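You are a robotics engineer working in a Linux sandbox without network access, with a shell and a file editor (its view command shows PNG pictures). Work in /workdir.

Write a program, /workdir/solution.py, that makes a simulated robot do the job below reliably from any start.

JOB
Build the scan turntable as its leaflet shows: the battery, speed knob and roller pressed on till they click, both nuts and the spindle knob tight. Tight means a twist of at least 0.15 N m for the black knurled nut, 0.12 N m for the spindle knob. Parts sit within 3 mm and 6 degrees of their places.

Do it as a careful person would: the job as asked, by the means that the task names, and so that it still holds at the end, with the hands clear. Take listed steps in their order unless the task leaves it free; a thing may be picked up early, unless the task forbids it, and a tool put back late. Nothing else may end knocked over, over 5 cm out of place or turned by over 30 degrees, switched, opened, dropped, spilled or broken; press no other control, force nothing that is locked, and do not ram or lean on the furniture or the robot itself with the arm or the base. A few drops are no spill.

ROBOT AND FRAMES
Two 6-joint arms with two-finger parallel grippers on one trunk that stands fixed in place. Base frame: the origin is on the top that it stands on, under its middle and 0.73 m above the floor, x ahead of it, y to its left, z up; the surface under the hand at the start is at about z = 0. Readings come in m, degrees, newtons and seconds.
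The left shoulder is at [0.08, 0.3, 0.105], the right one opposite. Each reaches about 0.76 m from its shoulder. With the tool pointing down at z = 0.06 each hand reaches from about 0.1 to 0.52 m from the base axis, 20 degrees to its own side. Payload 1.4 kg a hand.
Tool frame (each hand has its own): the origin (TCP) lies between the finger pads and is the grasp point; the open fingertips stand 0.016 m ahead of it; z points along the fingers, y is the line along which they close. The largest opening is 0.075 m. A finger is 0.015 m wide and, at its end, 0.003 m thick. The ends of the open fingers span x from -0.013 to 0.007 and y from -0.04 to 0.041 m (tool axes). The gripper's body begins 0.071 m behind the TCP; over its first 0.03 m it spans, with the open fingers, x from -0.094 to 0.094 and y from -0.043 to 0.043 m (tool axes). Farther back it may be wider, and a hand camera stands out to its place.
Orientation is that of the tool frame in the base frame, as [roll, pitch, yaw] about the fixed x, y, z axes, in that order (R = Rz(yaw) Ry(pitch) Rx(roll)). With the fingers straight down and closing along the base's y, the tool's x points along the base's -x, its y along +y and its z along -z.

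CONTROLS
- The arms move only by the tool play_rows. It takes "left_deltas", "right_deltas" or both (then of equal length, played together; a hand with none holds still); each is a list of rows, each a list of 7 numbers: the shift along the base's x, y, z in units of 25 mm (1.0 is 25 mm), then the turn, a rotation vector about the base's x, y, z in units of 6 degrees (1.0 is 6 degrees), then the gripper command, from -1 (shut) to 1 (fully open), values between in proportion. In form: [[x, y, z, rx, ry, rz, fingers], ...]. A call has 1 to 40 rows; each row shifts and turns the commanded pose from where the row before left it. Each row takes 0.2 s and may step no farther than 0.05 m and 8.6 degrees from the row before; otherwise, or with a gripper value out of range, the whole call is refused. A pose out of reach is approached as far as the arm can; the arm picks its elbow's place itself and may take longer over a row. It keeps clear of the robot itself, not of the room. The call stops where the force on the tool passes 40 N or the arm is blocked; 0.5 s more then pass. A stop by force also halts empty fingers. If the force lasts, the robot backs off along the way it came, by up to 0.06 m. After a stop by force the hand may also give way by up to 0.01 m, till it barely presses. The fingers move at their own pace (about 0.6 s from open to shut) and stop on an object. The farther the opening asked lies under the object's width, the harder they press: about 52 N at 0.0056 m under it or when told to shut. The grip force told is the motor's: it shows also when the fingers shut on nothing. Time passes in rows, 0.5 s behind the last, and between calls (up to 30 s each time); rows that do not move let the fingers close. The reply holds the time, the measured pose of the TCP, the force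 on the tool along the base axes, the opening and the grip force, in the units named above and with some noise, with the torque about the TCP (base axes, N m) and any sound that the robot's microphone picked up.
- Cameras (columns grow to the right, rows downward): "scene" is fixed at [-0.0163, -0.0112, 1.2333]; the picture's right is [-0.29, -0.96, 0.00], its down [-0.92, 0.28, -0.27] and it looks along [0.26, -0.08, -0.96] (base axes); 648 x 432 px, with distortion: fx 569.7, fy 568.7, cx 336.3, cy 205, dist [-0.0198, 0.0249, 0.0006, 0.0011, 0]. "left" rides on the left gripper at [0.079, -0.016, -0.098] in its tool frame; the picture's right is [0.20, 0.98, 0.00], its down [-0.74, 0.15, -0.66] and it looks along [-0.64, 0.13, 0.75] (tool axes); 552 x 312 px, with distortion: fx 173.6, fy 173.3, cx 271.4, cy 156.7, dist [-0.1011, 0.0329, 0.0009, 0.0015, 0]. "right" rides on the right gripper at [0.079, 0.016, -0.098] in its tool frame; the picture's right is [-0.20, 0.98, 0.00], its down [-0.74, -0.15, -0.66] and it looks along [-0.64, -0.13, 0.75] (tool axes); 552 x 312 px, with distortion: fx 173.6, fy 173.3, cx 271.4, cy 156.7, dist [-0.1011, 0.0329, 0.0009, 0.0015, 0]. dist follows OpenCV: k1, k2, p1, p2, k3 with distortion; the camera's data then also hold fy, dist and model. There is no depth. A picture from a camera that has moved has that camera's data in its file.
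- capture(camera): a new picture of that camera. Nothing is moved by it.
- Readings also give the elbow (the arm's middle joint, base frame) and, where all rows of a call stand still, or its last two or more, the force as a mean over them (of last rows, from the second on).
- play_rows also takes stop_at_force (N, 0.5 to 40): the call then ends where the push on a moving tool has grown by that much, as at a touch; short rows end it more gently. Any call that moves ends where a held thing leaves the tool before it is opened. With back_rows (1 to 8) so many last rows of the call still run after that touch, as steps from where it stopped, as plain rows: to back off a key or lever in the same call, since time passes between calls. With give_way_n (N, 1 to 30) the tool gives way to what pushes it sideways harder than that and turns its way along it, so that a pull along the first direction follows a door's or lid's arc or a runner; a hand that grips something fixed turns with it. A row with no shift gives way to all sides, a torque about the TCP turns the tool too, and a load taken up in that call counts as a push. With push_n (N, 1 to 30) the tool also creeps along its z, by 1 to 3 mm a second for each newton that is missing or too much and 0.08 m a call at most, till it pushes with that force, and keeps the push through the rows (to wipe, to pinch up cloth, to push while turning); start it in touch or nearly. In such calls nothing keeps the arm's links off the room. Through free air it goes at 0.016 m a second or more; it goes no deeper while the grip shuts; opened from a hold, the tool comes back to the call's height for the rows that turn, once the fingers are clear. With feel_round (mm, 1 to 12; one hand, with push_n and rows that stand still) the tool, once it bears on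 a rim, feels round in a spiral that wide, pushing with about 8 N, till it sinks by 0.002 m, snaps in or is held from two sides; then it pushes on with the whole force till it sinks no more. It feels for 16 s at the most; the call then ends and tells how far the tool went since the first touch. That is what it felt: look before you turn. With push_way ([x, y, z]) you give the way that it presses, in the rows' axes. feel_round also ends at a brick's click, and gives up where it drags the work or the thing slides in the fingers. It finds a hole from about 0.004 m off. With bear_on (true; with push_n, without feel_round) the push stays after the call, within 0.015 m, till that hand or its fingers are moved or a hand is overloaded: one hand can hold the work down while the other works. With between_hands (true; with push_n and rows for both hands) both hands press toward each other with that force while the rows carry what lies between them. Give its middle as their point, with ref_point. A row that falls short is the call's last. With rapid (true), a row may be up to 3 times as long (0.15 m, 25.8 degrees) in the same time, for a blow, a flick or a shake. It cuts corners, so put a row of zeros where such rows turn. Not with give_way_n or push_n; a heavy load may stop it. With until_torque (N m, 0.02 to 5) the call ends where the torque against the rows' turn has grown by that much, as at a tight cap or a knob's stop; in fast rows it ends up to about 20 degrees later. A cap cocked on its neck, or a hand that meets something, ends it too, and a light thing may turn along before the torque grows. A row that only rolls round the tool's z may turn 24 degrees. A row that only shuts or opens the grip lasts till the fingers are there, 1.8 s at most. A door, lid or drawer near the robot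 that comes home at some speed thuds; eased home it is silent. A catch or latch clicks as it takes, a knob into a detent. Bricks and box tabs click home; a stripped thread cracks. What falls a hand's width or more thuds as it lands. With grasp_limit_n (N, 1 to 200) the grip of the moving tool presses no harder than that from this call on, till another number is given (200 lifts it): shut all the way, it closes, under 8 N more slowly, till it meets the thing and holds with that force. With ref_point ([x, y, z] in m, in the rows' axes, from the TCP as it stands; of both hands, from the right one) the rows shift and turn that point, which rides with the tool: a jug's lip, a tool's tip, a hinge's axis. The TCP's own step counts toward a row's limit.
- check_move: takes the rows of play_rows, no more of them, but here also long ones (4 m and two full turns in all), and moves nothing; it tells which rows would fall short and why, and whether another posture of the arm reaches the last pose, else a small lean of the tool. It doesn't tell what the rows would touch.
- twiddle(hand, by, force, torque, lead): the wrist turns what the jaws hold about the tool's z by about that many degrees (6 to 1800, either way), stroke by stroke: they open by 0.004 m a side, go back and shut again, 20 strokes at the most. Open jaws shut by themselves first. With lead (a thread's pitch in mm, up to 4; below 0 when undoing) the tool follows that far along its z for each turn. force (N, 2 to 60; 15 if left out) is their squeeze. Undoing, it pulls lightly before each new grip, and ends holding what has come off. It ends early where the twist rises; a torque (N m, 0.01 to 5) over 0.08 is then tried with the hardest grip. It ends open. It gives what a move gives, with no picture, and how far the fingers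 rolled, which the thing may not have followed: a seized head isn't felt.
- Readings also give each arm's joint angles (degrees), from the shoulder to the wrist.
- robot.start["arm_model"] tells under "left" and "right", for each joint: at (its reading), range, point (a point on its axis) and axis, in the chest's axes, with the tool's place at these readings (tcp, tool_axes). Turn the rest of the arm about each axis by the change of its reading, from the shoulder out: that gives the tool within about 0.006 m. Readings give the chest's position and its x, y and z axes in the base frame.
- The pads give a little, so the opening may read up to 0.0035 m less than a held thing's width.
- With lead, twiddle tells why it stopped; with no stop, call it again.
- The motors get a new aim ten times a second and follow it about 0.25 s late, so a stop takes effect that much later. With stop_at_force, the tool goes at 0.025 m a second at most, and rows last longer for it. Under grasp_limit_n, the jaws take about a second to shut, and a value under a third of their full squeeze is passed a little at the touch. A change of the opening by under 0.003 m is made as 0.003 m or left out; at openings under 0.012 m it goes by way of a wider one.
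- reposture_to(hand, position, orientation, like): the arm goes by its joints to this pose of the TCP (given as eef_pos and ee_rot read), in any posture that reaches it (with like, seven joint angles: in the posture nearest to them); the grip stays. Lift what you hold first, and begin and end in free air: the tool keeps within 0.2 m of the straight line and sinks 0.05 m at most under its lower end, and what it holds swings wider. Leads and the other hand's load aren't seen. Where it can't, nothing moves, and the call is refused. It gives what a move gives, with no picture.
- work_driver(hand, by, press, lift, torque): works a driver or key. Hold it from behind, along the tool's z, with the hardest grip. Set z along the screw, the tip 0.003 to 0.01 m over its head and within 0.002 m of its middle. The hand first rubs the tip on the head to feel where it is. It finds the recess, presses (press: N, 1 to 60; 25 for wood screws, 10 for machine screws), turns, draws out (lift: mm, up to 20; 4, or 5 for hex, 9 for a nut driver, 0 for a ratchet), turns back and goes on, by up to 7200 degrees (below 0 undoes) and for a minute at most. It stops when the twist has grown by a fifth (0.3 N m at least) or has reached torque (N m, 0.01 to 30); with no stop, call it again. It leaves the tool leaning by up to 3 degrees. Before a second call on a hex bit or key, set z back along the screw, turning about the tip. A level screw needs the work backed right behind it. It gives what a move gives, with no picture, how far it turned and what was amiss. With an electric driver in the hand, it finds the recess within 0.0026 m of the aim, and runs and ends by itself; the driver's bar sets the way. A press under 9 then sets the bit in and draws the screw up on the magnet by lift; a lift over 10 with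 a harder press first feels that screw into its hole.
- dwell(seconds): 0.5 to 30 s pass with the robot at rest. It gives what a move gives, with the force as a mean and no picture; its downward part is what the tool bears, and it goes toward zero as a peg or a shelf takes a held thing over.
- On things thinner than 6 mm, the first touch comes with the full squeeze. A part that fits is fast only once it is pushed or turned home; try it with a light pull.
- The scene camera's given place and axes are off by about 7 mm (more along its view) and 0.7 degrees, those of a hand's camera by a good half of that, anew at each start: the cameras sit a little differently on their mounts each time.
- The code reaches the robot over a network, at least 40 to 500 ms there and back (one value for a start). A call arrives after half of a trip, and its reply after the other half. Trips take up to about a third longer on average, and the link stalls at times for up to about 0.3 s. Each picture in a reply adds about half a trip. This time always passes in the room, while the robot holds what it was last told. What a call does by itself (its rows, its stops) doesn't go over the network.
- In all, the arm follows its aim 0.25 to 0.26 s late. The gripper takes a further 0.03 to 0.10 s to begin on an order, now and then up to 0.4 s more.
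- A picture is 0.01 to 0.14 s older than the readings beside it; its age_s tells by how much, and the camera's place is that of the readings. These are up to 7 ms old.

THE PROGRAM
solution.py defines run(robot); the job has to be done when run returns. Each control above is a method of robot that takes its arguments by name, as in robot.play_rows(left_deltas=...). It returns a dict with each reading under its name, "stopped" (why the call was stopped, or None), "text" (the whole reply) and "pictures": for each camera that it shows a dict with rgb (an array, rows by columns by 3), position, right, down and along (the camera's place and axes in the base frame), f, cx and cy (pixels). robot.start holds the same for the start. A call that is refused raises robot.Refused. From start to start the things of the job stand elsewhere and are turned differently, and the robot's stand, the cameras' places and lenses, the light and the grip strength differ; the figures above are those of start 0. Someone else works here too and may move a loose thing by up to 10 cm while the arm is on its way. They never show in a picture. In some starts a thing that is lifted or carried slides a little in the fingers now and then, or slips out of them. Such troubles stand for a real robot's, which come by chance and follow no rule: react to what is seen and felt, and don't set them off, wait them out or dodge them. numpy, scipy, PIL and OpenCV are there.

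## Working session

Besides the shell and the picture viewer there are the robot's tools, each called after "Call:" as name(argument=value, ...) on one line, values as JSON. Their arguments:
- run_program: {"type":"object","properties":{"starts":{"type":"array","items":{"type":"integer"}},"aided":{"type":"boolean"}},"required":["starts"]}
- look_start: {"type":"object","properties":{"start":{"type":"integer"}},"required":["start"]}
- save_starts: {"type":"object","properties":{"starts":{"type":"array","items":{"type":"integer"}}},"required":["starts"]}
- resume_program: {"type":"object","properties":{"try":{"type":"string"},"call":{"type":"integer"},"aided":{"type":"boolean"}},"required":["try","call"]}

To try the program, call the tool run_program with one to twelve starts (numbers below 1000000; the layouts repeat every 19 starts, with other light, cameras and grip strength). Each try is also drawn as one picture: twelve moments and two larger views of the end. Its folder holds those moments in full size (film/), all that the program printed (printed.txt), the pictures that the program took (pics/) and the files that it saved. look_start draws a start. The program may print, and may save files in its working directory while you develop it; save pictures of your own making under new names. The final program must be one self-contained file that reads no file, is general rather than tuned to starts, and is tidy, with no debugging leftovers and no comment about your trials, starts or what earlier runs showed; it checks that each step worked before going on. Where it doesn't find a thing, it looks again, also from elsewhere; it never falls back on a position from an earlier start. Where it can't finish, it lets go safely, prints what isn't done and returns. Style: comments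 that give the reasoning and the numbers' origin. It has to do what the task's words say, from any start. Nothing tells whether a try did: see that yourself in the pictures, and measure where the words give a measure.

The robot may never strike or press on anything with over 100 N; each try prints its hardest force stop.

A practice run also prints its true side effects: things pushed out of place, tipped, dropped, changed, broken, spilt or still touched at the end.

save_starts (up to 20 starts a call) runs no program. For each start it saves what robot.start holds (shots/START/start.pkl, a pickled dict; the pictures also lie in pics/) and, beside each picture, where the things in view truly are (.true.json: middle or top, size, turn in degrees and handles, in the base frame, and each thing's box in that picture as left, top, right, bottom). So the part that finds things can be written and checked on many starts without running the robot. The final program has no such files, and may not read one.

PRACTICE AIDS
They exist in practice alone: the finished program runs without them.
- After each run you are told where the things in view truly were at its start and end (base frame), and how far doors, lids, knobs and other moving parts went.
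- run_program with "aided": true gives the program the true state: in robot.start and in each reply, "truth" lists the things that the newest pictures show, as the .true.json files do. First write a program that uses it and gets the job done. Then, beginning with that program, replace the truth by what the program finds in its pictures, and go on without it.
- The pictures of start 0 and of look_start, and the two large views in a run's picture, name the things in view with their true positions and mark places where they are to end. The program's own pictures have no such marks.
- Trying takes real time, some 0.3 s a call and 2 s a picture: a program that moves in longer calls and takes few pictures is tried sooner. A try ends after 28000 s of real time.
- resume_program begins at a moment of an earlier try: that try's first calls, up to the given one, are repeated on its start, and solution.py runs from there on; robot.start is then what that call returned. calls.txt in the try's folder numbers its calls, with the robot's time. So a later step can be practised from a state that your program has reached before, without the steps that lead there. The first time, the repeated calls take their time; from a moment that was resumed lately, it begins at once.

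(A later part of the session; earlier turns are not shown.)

```bash
cd /workdir/dev; cat src/f_arm.py src/g_calib.py
```

```text
# ---------------------------------------------------------------------------
# Driving an arm.
# ---------------------------------------------------------------------------

WIDEST = 0.075
PINCH = np.array([1, 0, 11]) * MM  # The middle of the pads' ends, 5 mm behind the fingertips.
# Friction keeps each joint this far behind its command (measured by reversing small steps).
SLACK = np.radians([0.25, 0.6, 0.5, 0.55, 0.43, 0.38])
# N m per radian that a joint is held off its command (from the readings while pressing on the base).
STIFFNESS = np.array([80, 80, 80, 10, 10, 10])
# Swung outward and raised, an arm is out of the other's way and of the scene camera's view.
PARKED = np.radians([-70, -10, 75, 80, 90, 0])
LINK_RADIUS = 0.04
ROW_UNITS = np.repeat([25 * MM, 6 * DEG], 3)
ROW_GRAIN = np.repeat([0.1 * MM, 0.01 * DEG], 3)  # The robot rounds each row so; unheeded, that adds up to centimetres.
# With the elbow bent less than this, the hand strays centimetres from its readings unless the elbow moves slowly.
STRAIGHT = 42 * DEG
OUT_OF_REACH = 'out of reach'


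class Arm:
    """Joint angles are those that the motors read.  `motors` turns them into the poses in which the
    robot reads and is commanded, `link` into true poses, as calibration has found them."""

    def __init__(self, robot, side):
        self.robot, self.side = robot, side
        self.link = self.motors = Linkage(robot.start['arm_model'][side], np.array(robot.start['chest position']))
        self.sounds = ''         # All that has been heard since this was last emptied.
        self.read(robot.start)
        self.mount = self.told_mount = inverse(self.tool) @ View(robot.start['pictures'][side]).told
        self.take_stand()
        self.bias = np.zeros(6)  # What it takes beyond the slack to bring the joints to their goal.
        self.span = WIDEST       # The opening that is asked for.

    def take_stand(self):
        """At first and after each stop, the robot's command is where the arm stands."""
        self.command = self.motors.forward(self.joints)  # The rows only ever shift it.
        self.aim = self.joints   # The same as motor angles.
        self.goal = self.joints  # What the joints should read by now.
        self.lag = np.zeros(6)   # The way in which each joint last moved.

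    def read(self, reply):
        value = lambda name: np.array(reply[f'{self.side}_{name}'], float)
        self.joints = np.radians(value('joint angles'))[JOINTS]
        self.sharpen(pose(value('eef_pos'), Rotation.from_euler('xyz', value('ee_rot'), degrees=True).as_matrix()))
        self.force, self.torque, self.opening = value('wrist_force'), value('ft_torque'), float(value('opening'))
        self.sounds += str(reply.get('heard') or '')

    def sharpen(self, told):
        """The joint angles are rounded more coarsely than the tool's pose."""
        finer = self.motors.inverse(told)
        if np.all(np.abs(finer - self.joints) < 10 * DEG):
            self.joints = finer

    @property
    def tool(self):
        return self.link.forward(self.joints)

    @property
    def sent(self):
        """Where the tool was last sent."""
        return self.link.forward(self.goal)

    @property
    def held_up(self):
        """How far the tool stands above where it was sent: a measure of how hard it presses."""
        return self.tool[2, 3] - self.sent[2, 3]

    def pieces(self, with_hand):
        """Convex pieces that cover the arm, with the plate that it stands on."""
        tool, points, _ = self.link.frames(self.joints)
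        foot, ball = points[0] * [1, 1, 0], Ball(1.4 * LINK_RADIUS / MM, 0, 'dark').surface(0.02)
        ends = [*points[1:5 if with_hand else 4]]
        links = [np.vstack([a + ball, b + ball]) for a, b in zip(ends, ends[1:])]
        hand = [carry(tool, piece) for piece in hand_pieces(self.opening)]
        return [foot + block((-40, 40), (-104, 104), (0, 4))] + links + hand * with_hand

    def reaches(self, joints, margin=3 * DEG):
        return self.link.room(joints) > margin

    def bend(self, joints):
        """The elbow's angle, as it reads or as the true pose of the tool needs it, whichever is less."""
        return np.minimum(joints, np.nan_to_num(self.motors.inverse(self.link.forward(joints))))[..., 2]

    def course(self, aims, pace):
        """Motor angles for the rows that lead through these aims, `pace` times as long as they may be.
        A fast move ends softly, or the arm would swing in the next picture."""
        course = [self.aim]
        for aim in aims:
            ends = self.motors.forward(np.linspace(course[-1], aim, 9))
            steps = 8 * gap(ends[1:], ends[:-1])
            count = max(length(steps[:, :3]).max() / 0.046, length(steps[:, 3:]).max() / (8.2 * DEG),
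                        np.abs(aim - course[-1]).max() / (9 * DEG)) / pace
            course += list(np.linspace(course[-1], aim, max(1, int(np.ceil(count))) + 1)[1:])
        counts = 1 + np.abs(np.diff(np.minimum(self.bend(np.array(course)), STRAIGHT))) // (1.5 * DEG)
        course[1:] = [aim for a, b, count in zip(course, course[1:], counts) for aim in np.linspace(a, b, int(count) + 1)[1:]]
        while np.abs(course[-1] - course[-2])[:4].max() > 2 * DEG:
            course.insert(-1, (course[-2] + course[-1]) / 2)
        return np.array(course[1:])

    def rows(self, course, span):
        """A row for each of these motor angles, and the command after them."""
        rows, command = [], self.command
        for tool in self.motors.forward(course):
            step = np.round(gap(tool, command) / ROW_GRAIN) * ROW_GRAIN
            command = nudged(command, step)
            rows.append([*map(float, step / ROW_UNITS), 2 * span / WIDEST - 1])
        return rows, command

    def admits(self, joints, span, margin=10 * MM):
        """Asks the robot whether it would let the hand come down into this posture, and this far to
        each side on the way, or finds that too near its body."""
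        sides = margin * np.array([[1, 0, 0], [0, 1, 0], [-1, 0, 0], [0, -1, 0]])
        stages = [self.lifted(joints, height) for height in (0.12, 0.08, 0.05, 0)]
        near = self.link.inverse(shifted(self.link.forward(np.array(stages))[:, None], sides)).reshape(-1, 6)
        course = np.vstack([np.linspace(self.aim, stages[0], 18)[1:], near[self.reaches(near) & (near[:, 2] > 20 * DEG)]])
        return 'fall short' not in self.robot.check_move(**{f'{self.side}_deltas': self.rows(course, span)[0]})['text']

    def drive(self, aims, pace, **options):
        """Gives why the robot stopped short of the last of these motor angles, or None."""
        rows, command = self.rows(self.course(aims, pace), self.span)
        for first in range(0, len(rows), 40):
            reply = self.robot.play_rows(**{f'{self.side}_deltas': rows[first:first + 40]}, **options)
            self.read(reply)
            if reply['stopped'] or OUT_OF_REACH in reply['text']:
                self.take_stand()
                return reply['stopped'] or OUT_OF_REACH
        self.command, self.aim = command, aims[-1]
        return None

    def attempt(self, path, pace=0.3, **options):
        """Moves through these joint angles, commanding each joint ahead by its slack.  Gives why
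        the robot stopped short, or None."""
        path, aims = np.atleast_2d(path), []
        if not np.all(self.reaches(path, -3 * DEG)):
            raise Setback(f'the {self.side} arm cannot reach there')
        for goal in path:
            self.lag = np.where(np.abs(goal - self.goal) > 0.06 * DEG, np.sign(goal - self.goal), self.lag)
            self.goal = goal
            aims.append(goal + self.bias + SLACK * self.lag)
        return self.drive(aims, pace, **options)

    def follow(self, path, pace=0.3):
        way = np.vstack([self.goal, path])
        stop = self.attempt(path, pace)
        if stop == OUT_OF_REACH:  # Too near the robot's body, where only the way back is sure to be free.
            self.attempt(way[np.argmin(from_line(self.joints[None], way[:-1], way[1:]))::-1], pace)
        if stop:
            raise Setback(stop)

    def slide(self, *tools, step=8 * MM, pace=0.3):
        """Moves the tool in straight lines through these poses, by at most `step` a row.  At the end
        of the arm's reach, the way is cut short where it would stretch the elbow."""
        way = [self.sent]
        for tool in tools:
            run = gap(tool, way[-1])
            count = 1 + int(max(length(run[:3]), 0.1 * length(run[3:])) / step)
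            way += list(nudged(way[-1], np.linspace(0, 1, count + 1)[1:, None] * run))
        path = self.link.inverse(np.array(way[1:]))
        self.follow(np.vstack([path[:-1][path[:-1, 2] > 15 * DEG], path[-1]]), pace)

    def rise(self, height):
        """Goes straight up from where the tool stands, as far as the arm can."""
        path = self.link.inverse(raised(self.tool, np.linspace(0, height, 2 + int(height / (8 * MM)))))
        path = path[np.logical_and.accumulate(self.reaches(path, 0) & (path[:, 2] > 15 * DEG))]
        stop = len(path) and self.attempt(path)
        if stop and stop != OUT_OF_REACH:
            raise Setback(stop)

    def pressing(self, joints, point, force):
        """The goals with which these postures press straight down on a point that the tool bears on.  A
        goal straight below it would also push sideways, as the wrist is so much softer than the arm."""
        goals = joints - force * self.link.jacobian(joints, point[None])[..., 2, :] / STIFFNESS
        return np.clip(goals, self.link.low + 2 * DEG, self.link.high - 2 * DEG)

    def push(self, point, force):
        self.follow([self.pressing(self.joints, point, force)] * 3, 0.2)

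    def softness(self, point):
        """How far below a point that the tool sticks on the command must lie, for each newton."""
        rates = self.link.jacobian(self.joints, point[None])[:3]
        return 1 / np.linalg.inv(rates / STIFFNESS @ rates.T)[2, 2]

    def relax(self):
        """Takes the pressure off what the tool bears on."""
        self.goal, self.lag = self.joints, np.zeros(6)
        self.follow(self.goal)

    def set_fingers(self, span):
        self.span = float(np.clip(span, 0, WIDEST))
        self.follow(self.goal)

    def learn(self):
        """In free air, takes what the joints lack of their goal into the bias.  Each move scatters by
        0.2 degrees in every joint, so misses of that size count only half; friction explains 1.6 at most."""
        miss = self.goal - self.joints
        self.bias = np.clip(self.bias + miss - 0.5 * np.clip(miss, -0.4 * DEG, 0.4 * DEG), -1.6 * DEG, 1.6 * DEG)

    def dip(self, tool, drop):
        """Lowers the tool into a pose from `drop` above it.  Friction makes small corrections jump; but after
        a little swing to the side every joint comes the same way each time, so that the miss repeats."""
        over = raised(tool, max(drop, self.sent[2, 3] - tool[2, 3]))
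        side = 2 * MM * self.link.frames(self.joints)[2][1]
        self.slide(raised(self.sent, over[2, 3] - self.sent[2, 3]), shifted(over, side), over, tool, step=6 * MM)

    def land(self, tool, drift):
        """Dips the open fingers till they are in this pose, allowing for the `drift` so far.  Gives the new drift."""
        for _ in range(4):
            self.dip(shifted(tool, -drift), 10 * MM)
            miss = (self.tool - tool)[:3] @ np.r_[PINCH, 1]
            drift = np.clip(drift + 0.7 * miss, -10 * MM, 10 * MM)
            note('land', miss=miss, drift=drift, bend=self.bend(self.joints))  # DEV
            if length(miss[:2]) < 1.5 * MM and abs(miss[2]) < 2 * MM:
                break
        return drift

    def look(self):
        """A picture from the hand, with the fingers masked."""
        for _ in range(3):  # A picture is older than its readings, so the arm must have come to rest.
            before, view = self.tool, View(self.robot.capture(camera=self.side)['pictures'][self.side])
            self.sharpen(view.told @ inverse(self.told_mount))
            if length(gap(self.tool, before)[:3]) < 2 * MM:
                break
        view.arm, view.joints, view.pose = self, self.joints, self.tool @ self.mount
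        for piece in hand_pieces(self.opening):
            view.blank(carry(self.tool, piece), 3)
        return view

    def clearances(self, terrain, joints, opening, load=np.zeros((0, 3))):
        """For each of a stack of postures, the room around each of the balls that fill the hand
        (its tips first) and the arm's links, and around the points of a load."""
        tool, points, _ = self.link.frames(joints)
        hand = np.vstack([finger_balls(opening), body_balls(self.mount[:3, 3]), np.c_[load, np.zeros(len(load))]])
        middles = carry(tool, hand[:, :3])
        # The robot halts a hand 30 to 70 mm from the middle of its own upper arm, so room there counts half.
        own = (np.minimum(from_line(middles, points[..., 1, :], points[..., 2, :]),
                          from_line(middles, points[..., 1, :], points[..., 0, :] * [1, 1, 0])) - hand[:, 3] - 0.025) / 2
        shares = [(1, 0.7)] + [(2, share) for share in np.linspace(0, 1, 6)] + [(3, 1)]
        links = np.stack([points[..., i, :] * (1 - s) + points[..., i + 1, :] * s for i, s in shares], -2)
        return np.concatenate([np.minimum(terrain.distance(middles) - hand[:, 3], own),
                               terrain.distance(links) - LINK_RADIUS], -1)

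    def lifted(self, joints, height):
        """The posture with the TCP straight above at this height; the tool leans outward if it has to."""
        tool = self.link.forward(joints)
        if tool[2, 3] >= height:
            return joints
        outward = -self.link.frames(joints)[2][1]
        tools = pose([*tool[:2, 3], height], turn(np.radians(np.arange(0, 76, 3))[:, None] * outward) @ tool[:3, :3])
        options = self.link.inverse(tools)
        options = options[self.reaches(options, 1 * DEG)]
        options = options[self.bend(options) > STRAIGHT - 4 * DEG] if len(options) else options
        return options[0] if len(options) else joints

    def route(self, terrain, goal, load=np.zeros((0, 3)), floor=0.0, margin=0.018):
        """Joint angles of a clear way to a goal: up to `floor` at least, across and down, as low as will
        do.  Near its ends a way may be as tight as they are.  Gives the way and how much room it lacks."""
        best = None
        for height in np.r_[floor, np.arange(max(floor, 0.03) + 0.02, 0.28, 0.03)]:
            sides = []
            for end in self.goal, goal:
                low = self.link.forward(end)[2, 3]
                sides.append([end] + [self.lifted(end, z) for z in np.arange(height, low + 0.005, -0.03)[::-1]])
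            way = np.array(sides[0] + sides[1][::-1])
            fine = np.vstack([np.linspace(a, b, 2 + int(np.abs(b - a).max() / (1.5 * DEG))) for a, b in zip(way, way[1:])])
            clear = self.clearances(terrain, fine, self.span or self.opening, load)
            points = self.link.forward(fine)[:, :3, 3]
            needed = np.min([clear[i] - 2 * MM + 0.2 * length(points - points[i])[:, None] for i in (0, -1)], 0)
            lack = (np.minimum(needed, margin) - clear).max()
            if best is None or lack < best[1] - MM:
                best = way[1:], lack
            if lack <= 2 * MM:
                break
        return best

    def vantages(self, terrain, target, distances, margin, slants=(20,)):
        """Clear postures in which the camera sees a point from these distances, `slants` degrees off
        the tool's z (at 39 the fingers are in the way).  Gives them and the cameras' poses."""
        grid = np.meshgrid(np.arange(0, 360, 15), np.arange(-20, 61, 10), (-20, 0, 20), slants, distances)
        yaw, tilt, bank, slant, distance = (axis.ravel() for axis in grid)
        rotation = about(2, yaw * DEG) @ about(1, -tilt * DEG) @ about(0, bank * DEG) @ TOOL_DOWN
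        sight = distance[:, None] * np.c_[-np.sin(slant * DEG), 0 * slant, np.cos(slant * DEG)] + self.mount[:3, 3]
        joints = self.link.inverse(pose(target - (rotation @ sight[..., None])[..., 0], rotation))
        joints = joints[self.reaches(joints, 6 * DEG)]
        if len(joints):
            joints = joints[(self.clearances(terrain, joints, WIDEST).min(1) > margin) & (self.bend(joints) > STRAIGHT + 5 * DEG)]
        return joints, self.link.forward(joints) @ self.mount if len(joints) else np.zeros((0, 4, 4))


# ---------------------------------------------------------------------------
# Calibration.  The readings are off by fixed joint offsets of some degrees, and the cameras by
# their mounts.  Pictures of the fingers, and of the base from different postures, tell both.
# ---------------------------------------------------------------------------

# Expected sizes of an arm's errors: joint offsets (6), the TCP's shift at the start (3), the lean
# of the arm's stand (2), the tool's shift on the wrist (3), the camera's shift and turn (6).
ARM_ERRORS = np.r_[np.radians([0.7, 0.7, 0.8, 3.5, 3, 3]), np.array([4, 4, 8]) * MM, [0.5 * DEG] * 2,
                   np.array([1, 1, 3]) * MM, [4 * MM] * 3, [0.4 * DEG] * 3]
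# What such a calibration leaves over (play and sag), as a step of the camera.
CAMERA_SCATTER = spread(0.5 * MM, 0.15 * DEG)
FINGER_SCATTER = spread(0.3 * MM, 0.4 * DEG)


class Calibration:
    """Unknowns: the errors of each arm, then x, y and yaw of the base, counted from a first guess.
    A sighting is of the base from some joint angles, or (with no angles) of the arm's own fingers."""

    def __init__(self, arms, base):
        self.arms, self.guess = list(arms), base
        self.scales = np.r_[np.tile(ARM_ERRORS, len(self.arms)), 0.015, 0.015, 2 * DEG]
        self.values, self.info = np.zeros(len(self.scales)), np.eye(len(self.scales))
        self.sightings = []

    def amended(self, arm, values):
        """The arm's true linkage and camera mount."""
        errors = (values * self.scales)[..., self.arms.index(arm) * len(ARM_ERRORS):]
        offsets, shift, lean, longer, mount, _ = np.split(errors, [6, 9, 11, 14, 20], -1)
        # The offsets turn the tool by degrees, yet where it starts it is only mm off.
        stand = pose(shift - offsets @ arm.motors.jacobian(arm.motors.zero)[:3].T, turn(lean @ np.eye(2, 3)))
        return arm.motors.amended(offsets, stand, longer), nudged(arm.told_mount, mount)

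    def base(self, values=None):
        x, y, yaw = np.moveaxis((self.values if values is None else values)[..., -3:] * self.scales[-3:], -1, 0)
        return standing(self.guess[0, 3] + x, self.guess[1, 3] + y, yaw_of(self.guess) + yaw)

    def expected(self, arm, joints):
        """What is sighted, in the camera's frame; how each unknown moves it there; and its scatter."""
        values = self.values + 1e-4 * np.eye(len(self.values) + 1, len(self.values), -1)
        link, mount = self.amended(arm, values)
        seen = inverse(mount) if joints is None else inverse(link.forward(joints) @ mount) @ self.base(values)
        far = lever(seen[0, :3, 3])
        return seen[0], gap(seen[1:], seen[0]).T / 1e-4, FINGER_SCATTER if joints is None else far @ CAMERA_SCATTER @ far.T

    def gain(self, arm, joints):
        """How much a picture of the base from this posture would add to what is known."""
        _, rates, scatter = self.expected(arm, joints)
        return np.linalg.slogdet(self.info + rates.T @ np.linalg.solve(3 * scatter, rates))[1]

    def sight(self, view, shape, joints):
        """Fits a shape where this view should show it, working in the camera's frame."""
        view = copy.copy(view)
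        view.pose, view.blind = np.eye(4), view.blind * (joints is not None)
        seen, rates, scatter = self.expected(view.arm, joints)
        return search_fit(view, shape, seen, rates @ np.linalg.solve(self.info, rates.T) + 4 * scatter)

    def add(self, arm, joints, fit):
        self.sightings.append((arm, joints, fit.pose, np.linalg.inv(fit.info + np.eye(6))))
        for _ in range(5):
            self.info, pull = np.eye(len(self.values)), -self.values
            for arm, joints, measured, doubt in self.sightings:
                seen, rates, scatter = self.expected(arm, joints)
                miss, weight = gap(measured, seen), np.linalg.inv(doubt + scatter)
                weight /= 1 + min(miss @ weight @ miss / 25, 20)  # One that disagrees with the rest counts less.
                self.info, pull = self.info + rates.T @ weight @ rates, pull + rates.T @ weight @ miss
            self.values = self.values + np.linalg.solve(self.info, pull)
        for arm in self.arms:
            arm.link, arm.mount = self.amended(arm, self.values)

    def learn(self, view):
        """Takes in what a hand's picture shows of the fingers and the base; tells if it shows the base."""
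        # A right fit has 0.7 to 0.95 of its marks on edges, a wrong one under 0.5.
        for shape, joints in (FingerOutline(view.arm.opening), None), (BASE, view.joints):
            fit = self.sight(view, shape, joints)
            if fit.match > 0.6:
                self.add(view.arm, joints, fit)
        return fit.match > 0.6
```

```bash
cd /workdir/dev; cat src/i_plan.py src/j_hand.py
```

```text
# ---------------------------------------------------------------------------
# Choosing the arm and the grip.  A grip is a yaw and a tilt of the tool in the part's frame; the
# tilt is about the line along which the fingers close, and lets the arm reach farther.
# ---------------------------------------------------------------------------

YAWS = np.arange(0, 360, 15)
TILTS = np.array([-30, -20, -10, 0, 6, 12, 18, 24, 30, 36, 45, 54])
TIP_BALLS = 40   # So many of the hand's balls fill the fingers' ends.
SPARE = 18 * MM  # The fingers come down this much wider open than a part is.


def grip_pose(kind, yaw, tilt):
    rotation = about(2, yaw * DEG) @ about(1, -tilt * DEG) @ TOOL_DOWN
    return pose(kind.level * UP - rotation @ PINCH, rotation)


def headroom(kind, place):
    """The rise from a grip that brings the fingertips 12 mm above the part."""
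    return carry(place, kind.hull)[:, 2].max() - carry(place, kind.level * UP[None])[0, 2] + 17 * MM


def tool_costs(arm, terrain, tools, opening, rise, leeway=0.0):
    """How awkward each pose of the tool is; infinite where it, or the pose `rise` above it, won't do.
    A pose that was chosen before is given some `leeway`, for what a closer look has shifted."""
    low, high = arm.link.inverse(tools), arm.link.inverse(raised(tools, rise))
    room = np.minimum(arm.link.room(low), arm.link.room(high))
    slack = 1000 * leeway * DEG
    fine, costs = room > 3 * DEG - slack, np.full(room.shape, np.inf)
    if fine.any():
        clear = arm.clearances(terrain, low[fine], min(opening, WIDEST))
        tips, rest = clear[:, :TIP_BALLS].min(1), clear[:, TIP_BALLS:].min(1)
        lean, bend = np.pi - lean_of(tools[fine]), arm.bend(high[fine])
        # The elbow should be neither nearly straight nor near 140 degrees, where the arm meets itself.
        cost = (np.exp(-tips / (3 * MM)) + 3 * np.exp(-rest / (6 * MM)) + 2 * np.exp(-room[fine] / (8 * DEG))
                + ((lean - 10 * DEG) / (22 * DEG)) ** 2 + np.exp((low[fine][:, 2] - 138 * DEG) / (5 * DEG))
                + 0.5 * np.exp((STRAIGHT - bend) / (10 * DEG)))
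        costs[fine] = np.where((tips > -1 * MM - leeway) & (rest > 3 * MM - leeway) & (bend > 25 * DEG - 3 * slack), cost, np.inf)
    return costs


def grip_costs(arm, terrain, kind, place, rise=None, spare=SPARE):
    """Costs of all grips (by tilt and yaw) on a part at this place."""
    tools = place @ grip_pose(kind, *np.meshgrid(YAWS, TILTS))
    return tool_costs(arm, terrain, tools, max(kind.grips.values()) + spare, rise or headroom(kind, place))


def place_costs(arm, terrain, step, place):
    costs = grip_costs(arm, terrain, step.kind, place, step.top - step.seat + 13 * MM, 8 * MM)
    if step.finish == 'screw':
        # A thread takes few strokes only if the hand has room to turn both ways.
        fine = np.isfinite(costs)
        strokes = sum(np.logical_and.accumulate([np.roll(fine, way * i, 1) for i in range(1, 6)]).sum(0) for way in (-1, 1))
        costs = np.where(strokes >= 3, costs + 8 / np.maximum(strokes, 1), np.inf)
    return costs


def carry_costs(kind, here, there):
    """Costs of taking a part between two places, by its turn on the way, the tilt and the grip's yaw."""
    allowed = np.where(np.isin(YAWS, list(kind.grips)), 0, np.inf)
    return np.array([here + allowed + np.roll(there, -i, 1) for i in range(len(YAWS))])


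class Move:
    """Taking a part by a grip and turning it by `turn`: to its place, or to a `spot` on the table
    from which a better grip or the other arm can take it there."""

    def __init__(self, arm, part, costs, spot=None, extra=0.0):
        self.arm, self.part, self.spot, self.costs = arm, part, spot, costs + extra
        self.choose()

    def choose(self):
        turn_index, *self.index = np.unravel_index(np.argmin(self.costs), self.costs.shape)
        tilt, yaw = TILTS[self.index[0]], YAWS[self.index[1]]
        self.cost, self.turn = self.costs.min(), YAWS[turn_index] * DEG
        self.grip, self.width = grip_pose(self.part.shape, yaw, tilt), self.part.shape.grips.get(yaw)

    def rule_out(self, other):
        """Drops the grip of another move, which the robot won't make, and doubts those near it."""
        if self.arm is other.arm and self.part is other.part:
            tilt, yaw = other.index
            apart = np.hypot((TILTS[:, None] - TILTS[tilt]) / 12, wrapped(YAWS - YAWS[yaw], 360) / 30)
            self.costs = self.costs + np.where(apart > 0, 0.5 * np.exp(-apart ** 2), np.inf)


def plan_twist(table, arms, step, variety):
    """The arm and the grip with which to go on screwing down a part that has been let go."""
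    costs = np.array([place_costs(arm, table.terrain(arm), step, table.base @ table.place(step)) for arm in arms])
    side, tilt, yaw = np.unravel_index(np.argmin(costs + variety * RANDOM.random(costs.shape)), costs.shape)
    return arms[side], grip_pose(step.kind, YAWS[yaw], TILTS[tilt])


def plan_move(table, arms, step, variety):
    """The best next move for a step.  `variety` adds random costs, so that a retry goes another way."""
    kind, place, parts = step.kind, table.base @ table.place(step), table.parts(step.kind)
    noise = lambda: variety * RANDOM.random((len(TILTS), len(YAWS))) + variety * RANDOM.random()
    terrains = {arm: table.terrain(arm) for arm in arms}
    ends = {arm: place_costs(arm, terrains[arm], step, place) + noise() for arm in arms}
    picks = {(arm, part): grip_costs(arm, terrains[arm], kind, part.pose) + noise() for arm in arms for part in parts}
    same = np.where(YAWS % kind.period == 0, 0, np.inf)[:, None, None]
    moves = [Move(arm, part, carry_costs(kind, costs, ends[arm]) + same) for (arm, part), costs in picks.items()]
    detour = 2.5  # What setting a part down and taking it again costs by itself.
    if min(move.cost for move in moves) > 2 + detour:
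        for spot in table.bare_spots(terrains[arms[0]], kind, place[:3, 3] * [0.7, 0.7, 0])[:40:2]:
            there = {arm: grip_costs(arm, terrains[arm], kind, pose(spot)) for arm in arms}
            onward = np.array([min((carry_costs(kind, np.roll(there[arm], -i, 1), ends[arm]) + same).min() for arm in arms)
                               for i in range(len(YAWS))])
            moves += [Move(arm, part, carry_costs(kind, costs, there[arm]) + onward[:, None, None], spot, detour)
                      for (arm, part), costs in picks.items()]
    for margin in 10 * MM, 2 * MM:
        left = [copy.copy(move) for move in moves]
        for _ in range(60):
            best = min(left, key=lambda move: move.cost)
            if not np.isfinite(best.cost):
                break
            if best.arm.admits(best.arm.link.inverse(best.part.pose @ best.grip), min(best.width + SPARE, WIDEST), margin):
                return best
            for move in left:
                move.rule_out(best)
            for move in left:
                move.choose()
    raise Setback(f'no grip takes the {kind.name} to its place')


# ---------------------------------------------------------------------------
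# Holding, inserting and tightening a part.
# ---------------------------------------------------------------------------

class Hold:
    """A part between the fingers; `grip` is its pose in the tool frame.  Against the dark base the
    edges of dark parts mislead, so the grip is measured over the mat, at the part's `origin`."""

    def __init__(self, arm, part):
        self.arm, self.kind, self.width, self.origin = arm, part.shape, arm.opening, part.pose
        # The fingers have centred the part, and squared it if it has flat sides.
        self.grip = inverse(arm.tool) @ part.pose
        if len(self.kind.grips) < len(YAWS):
            self.grip = self.grip @ standing(0, 0, wrapped(np.arctan2(-self.grip[1, 0], self.grip[1, 1]), np.pi / 2))
        self.grip[1, 3] -= carry(self.grip, self.kind.level * UP[None])[0, 1]

    @property
    def thing(self):
        return Thing(self.kind, self.arm.tool @ self.grip)

    @property
    def load(self):
        return carry(self.grip, self.kind.hull)

    @property
    def lost(self):
        return self.arm.opening < self.width - 4 * MM

    def sight(self, view, others, margin):
        """A fit of the part, and whether it has slid: then it must fit better so, by this margin.
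        One view tells a part's lean and its distance too poorly, so these are left as they were."""
        tool, guess = self.arm.tool, self.thing.pose
        doubt = spread(np.array([1.2, 0.4, 0.7]) * MM, np.array([0.4, 0.4, 0.8]) * DEG, tool[:3, :3],
                       guess[:3, 3] - carry(tool, PINCH[None])[0])
        stayed = Fit(view, self.kind, guess, doubt, others)
        slid = search_fit(view, self.kind, guess, doubt + spread(4 * MM * UP, 0), others) if stayed.match < 0.85 else stayed
        note('held', kind=self.kind, cam=view.pose, tool=tool, w=self.arm.opening, pose=stayed.pose, slid=slid.pose, guess=guess, m0=stayed.match, match=slid.match)  # DEV
        apart = length(np.subtract(*view.project(np.array([slid.pose, stayed.pose])[:, :3, 3])))
        return (slid, True) if slid.match > stayed.match + margin and apart > 1.5 else (stayed, False)

    def measure(self, others):
        """Measures how the part sits in the fingers now; tells whether it was recognised."""
        fit, _ = self.sight(self.arm.look(), others, 0.1)
        self.check()
        if fit.match > 0.3:
            self.grip = inverse(self.arm.tool) @ fit.pose
        return fit.match > 0.3

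    def check(self):
        if self.lost:
            raise Setback(f'the {self.kind.name} slipped out')


class Insertion:
    """Brings a held part from above its place into it.

    The fits are tighter than the arm is exact, the pins have flat tops, and friction stops the arm
    from sliding under load.  So the part is set on lightly, and lifted and set on elsewhere if it
    did not go in.  `errors` are guesses of how far the part truly is from where it is reckoned; each
    miss makes some of them less likely, and the next try goes where most of the rest agree."""

    def __init__(self, table, hold, step, turn):
        self.table, self.hold, self.arm, self.step, self.turn = table, hold, hold.arm, step, turn
        self.drift = np.zeros(3)  # How far the part lands from where it is sent.
        # 4.5 N are enough to be sure of a touch, and 5.5 mm to be sure that the part has gone in.
        self.push = max(4.5 * self.arm.softness(hold.thing.pose[:3, 3]), 5.5 * MM)
        self.arm.sounds = ''
        view = self.arm.look()
        _, self.in_doubt = hold.sight(view, [table.build], 0.2)
        self.sight_seat(view)
        # A single camera is least sure along its line of sight; some guesses are wild ones.
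        sight = unit(self.seat[:3, :3].T @ (view.eye - hold.thing.pose[:3, 3]))
        draws = RANDOM.normal(size=(6000, 4)) * RANDOM.choice([1, 1, 1, 2, 3], (6000, 1))
        self.errors = np.array([0.5, 0.5, 0.6]) * MM * draws[:, :3] + 0.9 * MM * draws[:, 3:] * sight
        self.odds = np.full(len(draws), 1 / len(draws))

    def sight_seat(self, view):
        self.seat = self.table.sight_base(view, self.step, self.hold.thing) @ self.table.place(self.step, self.turn)
        tool = self.tool_for(np.zeros(2), self.step.seat)
        joints = self.arm.link.inverse(np.array([tool, self.tool_for(np.zeros(2), self.step.top + 5 * MM)]))
        if not np.all(self.arm.reaches(joints, 0)) or self.arm.clearances(
                self.table.terrain(self.arm), joints[0], self.arm.opening).min() < -1.5 * MM:
            raise Setback(f'the {self.hold.kind.name} cannot be fitted as it is held')

    def tool_for(self, spot, height, lean=np.zeros(3)):
        """The tool's pose that sets the part's foot this far off the seat's middle and above the table."""
        return self.seat @ pose(np.r_[spot, height - self.step.seat] - self.drift, turn(lean)) @ inverse(self.hold.grip)

    def where(self):
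        """The foot's offset from the seat's middle, and its height above the table, as reckoned."""
        return (inverse(self.seat) @ self.hold.thing.pose)[:3, 3] + self.step.seat * UP

    @property
    def height(self):
        return self.where()[2] + self.odds @ self.errors[:, 2]

    @property
    def clicked(self):
        return 'snap' in self.arm.sounds

    def peck(self, spot, depth, trust):
        """Lifts the part and lowers it at a spot; gives how far from there it came to rest."""
        self.arm.dip(self.tool_for(spot, depth), self.step.top + 8 * MM + max(0.0, self.drift[2]) - depth)
        miss = self.where() - np.r_[spot, depth]
        self.drift = np.clip(self.drift + np.multiply(trust, miss), -15 * MM, 15 * MM)
        note('peck', spot=spot, at=self.where(), h=self.height, F=self.arm.force, up=miss[2], depth=depth, drift=self.drift)  # DEV
        self.hold.check()
        return miss

    def chances(self, spots, play):
        """For each spot and each guess, the chance that the part goes in there."""
        return 0.9 / (1 + (length(spots[..., None, :] + self.errors[:, :2]) / play) ** 4)

    def best_spot(self):
        spots = -RANDOM.choice(self.errors[:, :2], 200, p=self.odds)
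        return spots[np.argmax(self.chances(spots, self.step.play + 0.3 * MM) @ self.odds)]

    def missed(self, at):
        """Most misses end on the rim, and so tell the error in height; near ones may wedge a little lower."""
        below = self.step.rim - at[2] - self.errors[:, 2]
        near = 0.6 * self.chances(at[:2], self.step.play + 1 * MM)
        ending = (1 - near) * np.exp(-0.5 * (below / (0.45 * MM)) ** 2) + 0.3 * near * (np.abs(below - 1.7 * MM) < 1.7 * MM)
        self.odds *= (1 - self.chances(at[:2], self.step.play)) * (ending + 0.02)
        self.odds /= self.odds.sum()

    def rock(self, spot):
        """Wobbles the part under the push, to free it where it has wedged."""
        depth = self.where()[2] - self.push
        ways = [np.array([np.cos(a), np.sin(a)]) for a in np.arange(9) * np.pi / 4]
        tools = [self.tool_for(spot + 1.5 * MM * way, depth, 2 * DEG * np.array([-way[1], way[0], 0])) for way in ways]
        self.arm.slide(*tools, self.tool_for(spot, depth))

    def sink(self, goal):
        """Lowers a part that has gone in to this height."""
        spot, rocks = self.where()[:2], 0
        for _ in range(14):
            if self.arm.held_up - self.drift[2] < 0.6 * self.push:
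                self.arm.slide(self.tool_for(spot, self.where()[2] - 1.2 * self.push), step=4 * MM)
            elif self.height > goal + 1.5 * MM and rocks < 3 and not self.clicked:
                self.rock(spot)
                rocks += 1
            else:
                break
            note('sink', at=self.where(), h=self.height, F=self.arm.force, up=self.arm.held_up, rocks=rocks)  # DEV

    def press(self):
        """Presses till the catch clicks.  The catches take some 16 N; from 28 N on the fingers slide."""
        for force in 15, 20, 24, 28:
            if not self.clicked:
                self.arm.push(self.hold.thing.pose[:3, 3], force)
                note('press', at=self.where(), h=self.height, F=self.arm.force, up=self.arm.held_up, snap=self.clicked)  # DEV
        self.arm.relax()
        return self.clicked

    def finish(self):
        """Takes a part home that has gone in; tells whether it got there.  Fingertips that land beside
        it may hold it up a little, and then it slides home when let go."""
        step = self.step
        if step.finish != 'click':
            self.sink(step.seat)
            return self.height < step.seat + min(0.35 * (step.rim - step.seat), 6 * MM)
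        if not self.clicked:
            self.sink(step.seat + 3 * MM)
        return self.clicked or self.press()

    def feel_rim(self):
        """The height that the part is reckoned at when set on well off the middle.  On one side it may slip off."""
        across, rests = 5.5 * MM * (self.seat[:3, :3].T @ self.arm.tool[:3, 1])[:2], []
        for side in 1, -1:
            self.peck(side * across, self.step.rim - self.push, (0.3, 0.3, 0))
            rests.append(self.where())
        highest = max(rests, key=lambda rest: rest[2])
        self.missed(highest)
        return highest[2]

    def run(self, tries):
        """Tells whether the part went in; if not, it is left in the air."""
        step, jams = self.step, 0
        for _ in range(3):  # In the air, to learn the drift.
            if length(self.peck(np.zeros(2), step.top + 5 * MM, 0.8)) < 3.5 * MM:
                break
        felt = self.feel_rim() if step.lead else 0.0  # So short a way in can only be told from that.
        for _ in range(tries):
            self.peck(self.best_spot(), step.rim - self.push, (0.35, 0.35, 0))
            rest = self.where()
            felt = max(felt, rest[2])
            if not step.lead and 1.2 * MM < step.rim - self.height < 3.5 * MM:
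                self.rock(rest[:2])
                note('rock', at=self.where(), h=self.height, F=self.arm.force, up=self.arm.held_up, rocks=0)  # DEV
            entered = rest[2] < felt - 0.55 * step.lead if step.lead else self.height < step.rim - 3.5 * MM
            if not entered and not self.clicked:
                self.missed(rest)
            elif step.finish == 'screw' or self.finish():
                return True
            else:
                self.missed(rest)
                if (jams := jams + 1) == 2:
                    break
        self.arm.slide(raised(self.arm.sent, self.arm.held_up + step.top + 12 * MM - self.where()[2]))
        return False


class Tightening:
    """Screws down a part that sits on its thread, by strokes about the thread's axis.  The tool
    mostly leans, so the robot's own twiddling, which turns about the tool's axis, would not do."""

    PITCH = 1 * MM
    TIGHT = 0.27  # N m: well over the 0.15 asked for, as friction adds up to 0.1 to the reading.
    PRESS = 8     # N: by its weight alone the base holds only 0.3 N m before it turns along.

    def __init__(self, table, hold, step, turn):
        self.table, self.hold, self.step = table, hold, step
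        self.base = table.sight_base(hold.arm.look(), step, hold.thing)
        self.top, self.turned = (inverse(self.base) @ hold.thing.pose)[2, 3], 0.0
        self.use(hold.arm, inverse(hold.grip), turn)

    def use(self, arm, grip, turn=0.0):
        """Lays out the strokes for an arm and a grip."""
        self.arm = self.hold.arm = arm
        self.hold.grip, self.turn, self.drift = inverse(grip), turn, np.zeros(3)
        self.angles = self.span()
        if len(self.angles) < 7:
            raise Setback(f'there is no room to turn the {self.hold.kind.name}')

    @property
    def place(self):
        """The part's pose on the base, sunk by its turns so far; the threads are 6 to 7 mm long."""
        return levelled(self.table.place(self.step, self.turn), self.top - min(self.PITCH * self.turned / (2 * np.pi), 7 * MM))

    @property
    def axis(self):
        return (self.base @ self.place)[:3, 3]

    @property
    def angle(self):
        return yaw_of(inverse(self.base @ self.place) @ self.hold.thing.pose)

    def tools(self, angles):
        """The tool's poses that turn the part by these angles from how it was set on."""
        return self.base @ self.place @ standing(0, 0, angles) @ inverse(self.hold.grip)

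    def sight(self):
        self.base = self.table.sight_base(self.arm.look(), self.step, Thing(self.hold.kind, self.base @ self.place))

    def span(self):
        """The angles of the longest stroke that the arm and the room allow."""
        angles = np.arange(70, -76, -5) * DEG
        fine = np.isfinite(tool_costs(self.arm, self.table.terrain(self.arm), raised(self.tools(angles), self.step.seat - self.top),
                                      self.hold.width + SPARE, self.top - self.step.seat + 12 * MM, 1 * MM))
        middle = np.argmin(np.abs(angles))
        return angles[middle + 1 - np.logical_and.accumulate(fine[middle::-1]).sum():
                      middle + np.logical_and.accumulate(fine[middle:]).sum()]

    def wring(self, angles, pace, **options):
        """Presses the part down and turns it through these angles; tells whether the twist ended that."""
        arm, start = self.arm, self.angle
        arm.push(self.axis, self.PRESS)
        stop = arm.attempt(arm.pressing(arm.link.inverse(self.tools(angles)), self.axis, self.PRESS), pace, **options)
        self.turned += max(0.0, start - self.angle)
        note('stroke', stop=stop, T=arm.torque[2], F=arm.force, reached=self.angle, at=(inverse(self.base @ self.table.place(self.step)) @ self.hold.thing.pose)[:3, 3], w=arm.opening)  # DEV
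        if stop and 'torque' not in stop:
            raise Setback(stop)
        return bool(stop)

    def stroke(self):
        """Tells whether the part got tight.  A stop by the twist slackens the arm, so the twist is then
        measured at rest, 7 degrees farther on; it grows by 0.012 N m a degree."""
        for _ in range(6):
            ahead = self.angles[:-1][self.angles[:-1] < self.angle - 2 * DEG]
            if not len(ahead) or not self.wring(ahead, 0.8, until_torque=0.3):
                break
            self.wring(np.full(4, self.angle - 7 * DEG), 0.3)
            if self.arm.torque[2] > self.TIGHT:
                return True
        return False

    def take_anew(self, look):
        """Lets go, turns the hand back and grips again; tells whether the part was there."""
        arm, hold, here = self.arm, self.hold, self.angle
        arm.relax()
        arm.span = hold.width + SPARE
        back = np.r_[here, self.angles[self.angles > here][::-1]]
        arm.follow([arm.goal] * 2 + [*arm.link.inverse(raised(self.tools(back), np.linspace(0, 6 * MM, len(back))))], 0.8)
        if look:
            self.sight()
        self.drift = arm.land(self.tools(self.angles[0]), self.drift)
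        arm.set_fingers(0)
        return abs(arm.opening - hold.width) < 1.5 * MM

    def run(self):
        """Tells whether the part got tight.  If not, it is not on its thread."""
        holding = self.arm.span == 0
        for count in itertools.count():
            if holding and self.stroke():
                return True
            if self.turned > 12 * 2 * np.pi or count > 200:  # The threads have about six turns.
                return False
            holding = self.take_anew(count % 5 == 4) or self.take_anew(True)
            if not holding:
                raise Setback(f'the fingers do not close well on the {self.hold.kind.name}')
```

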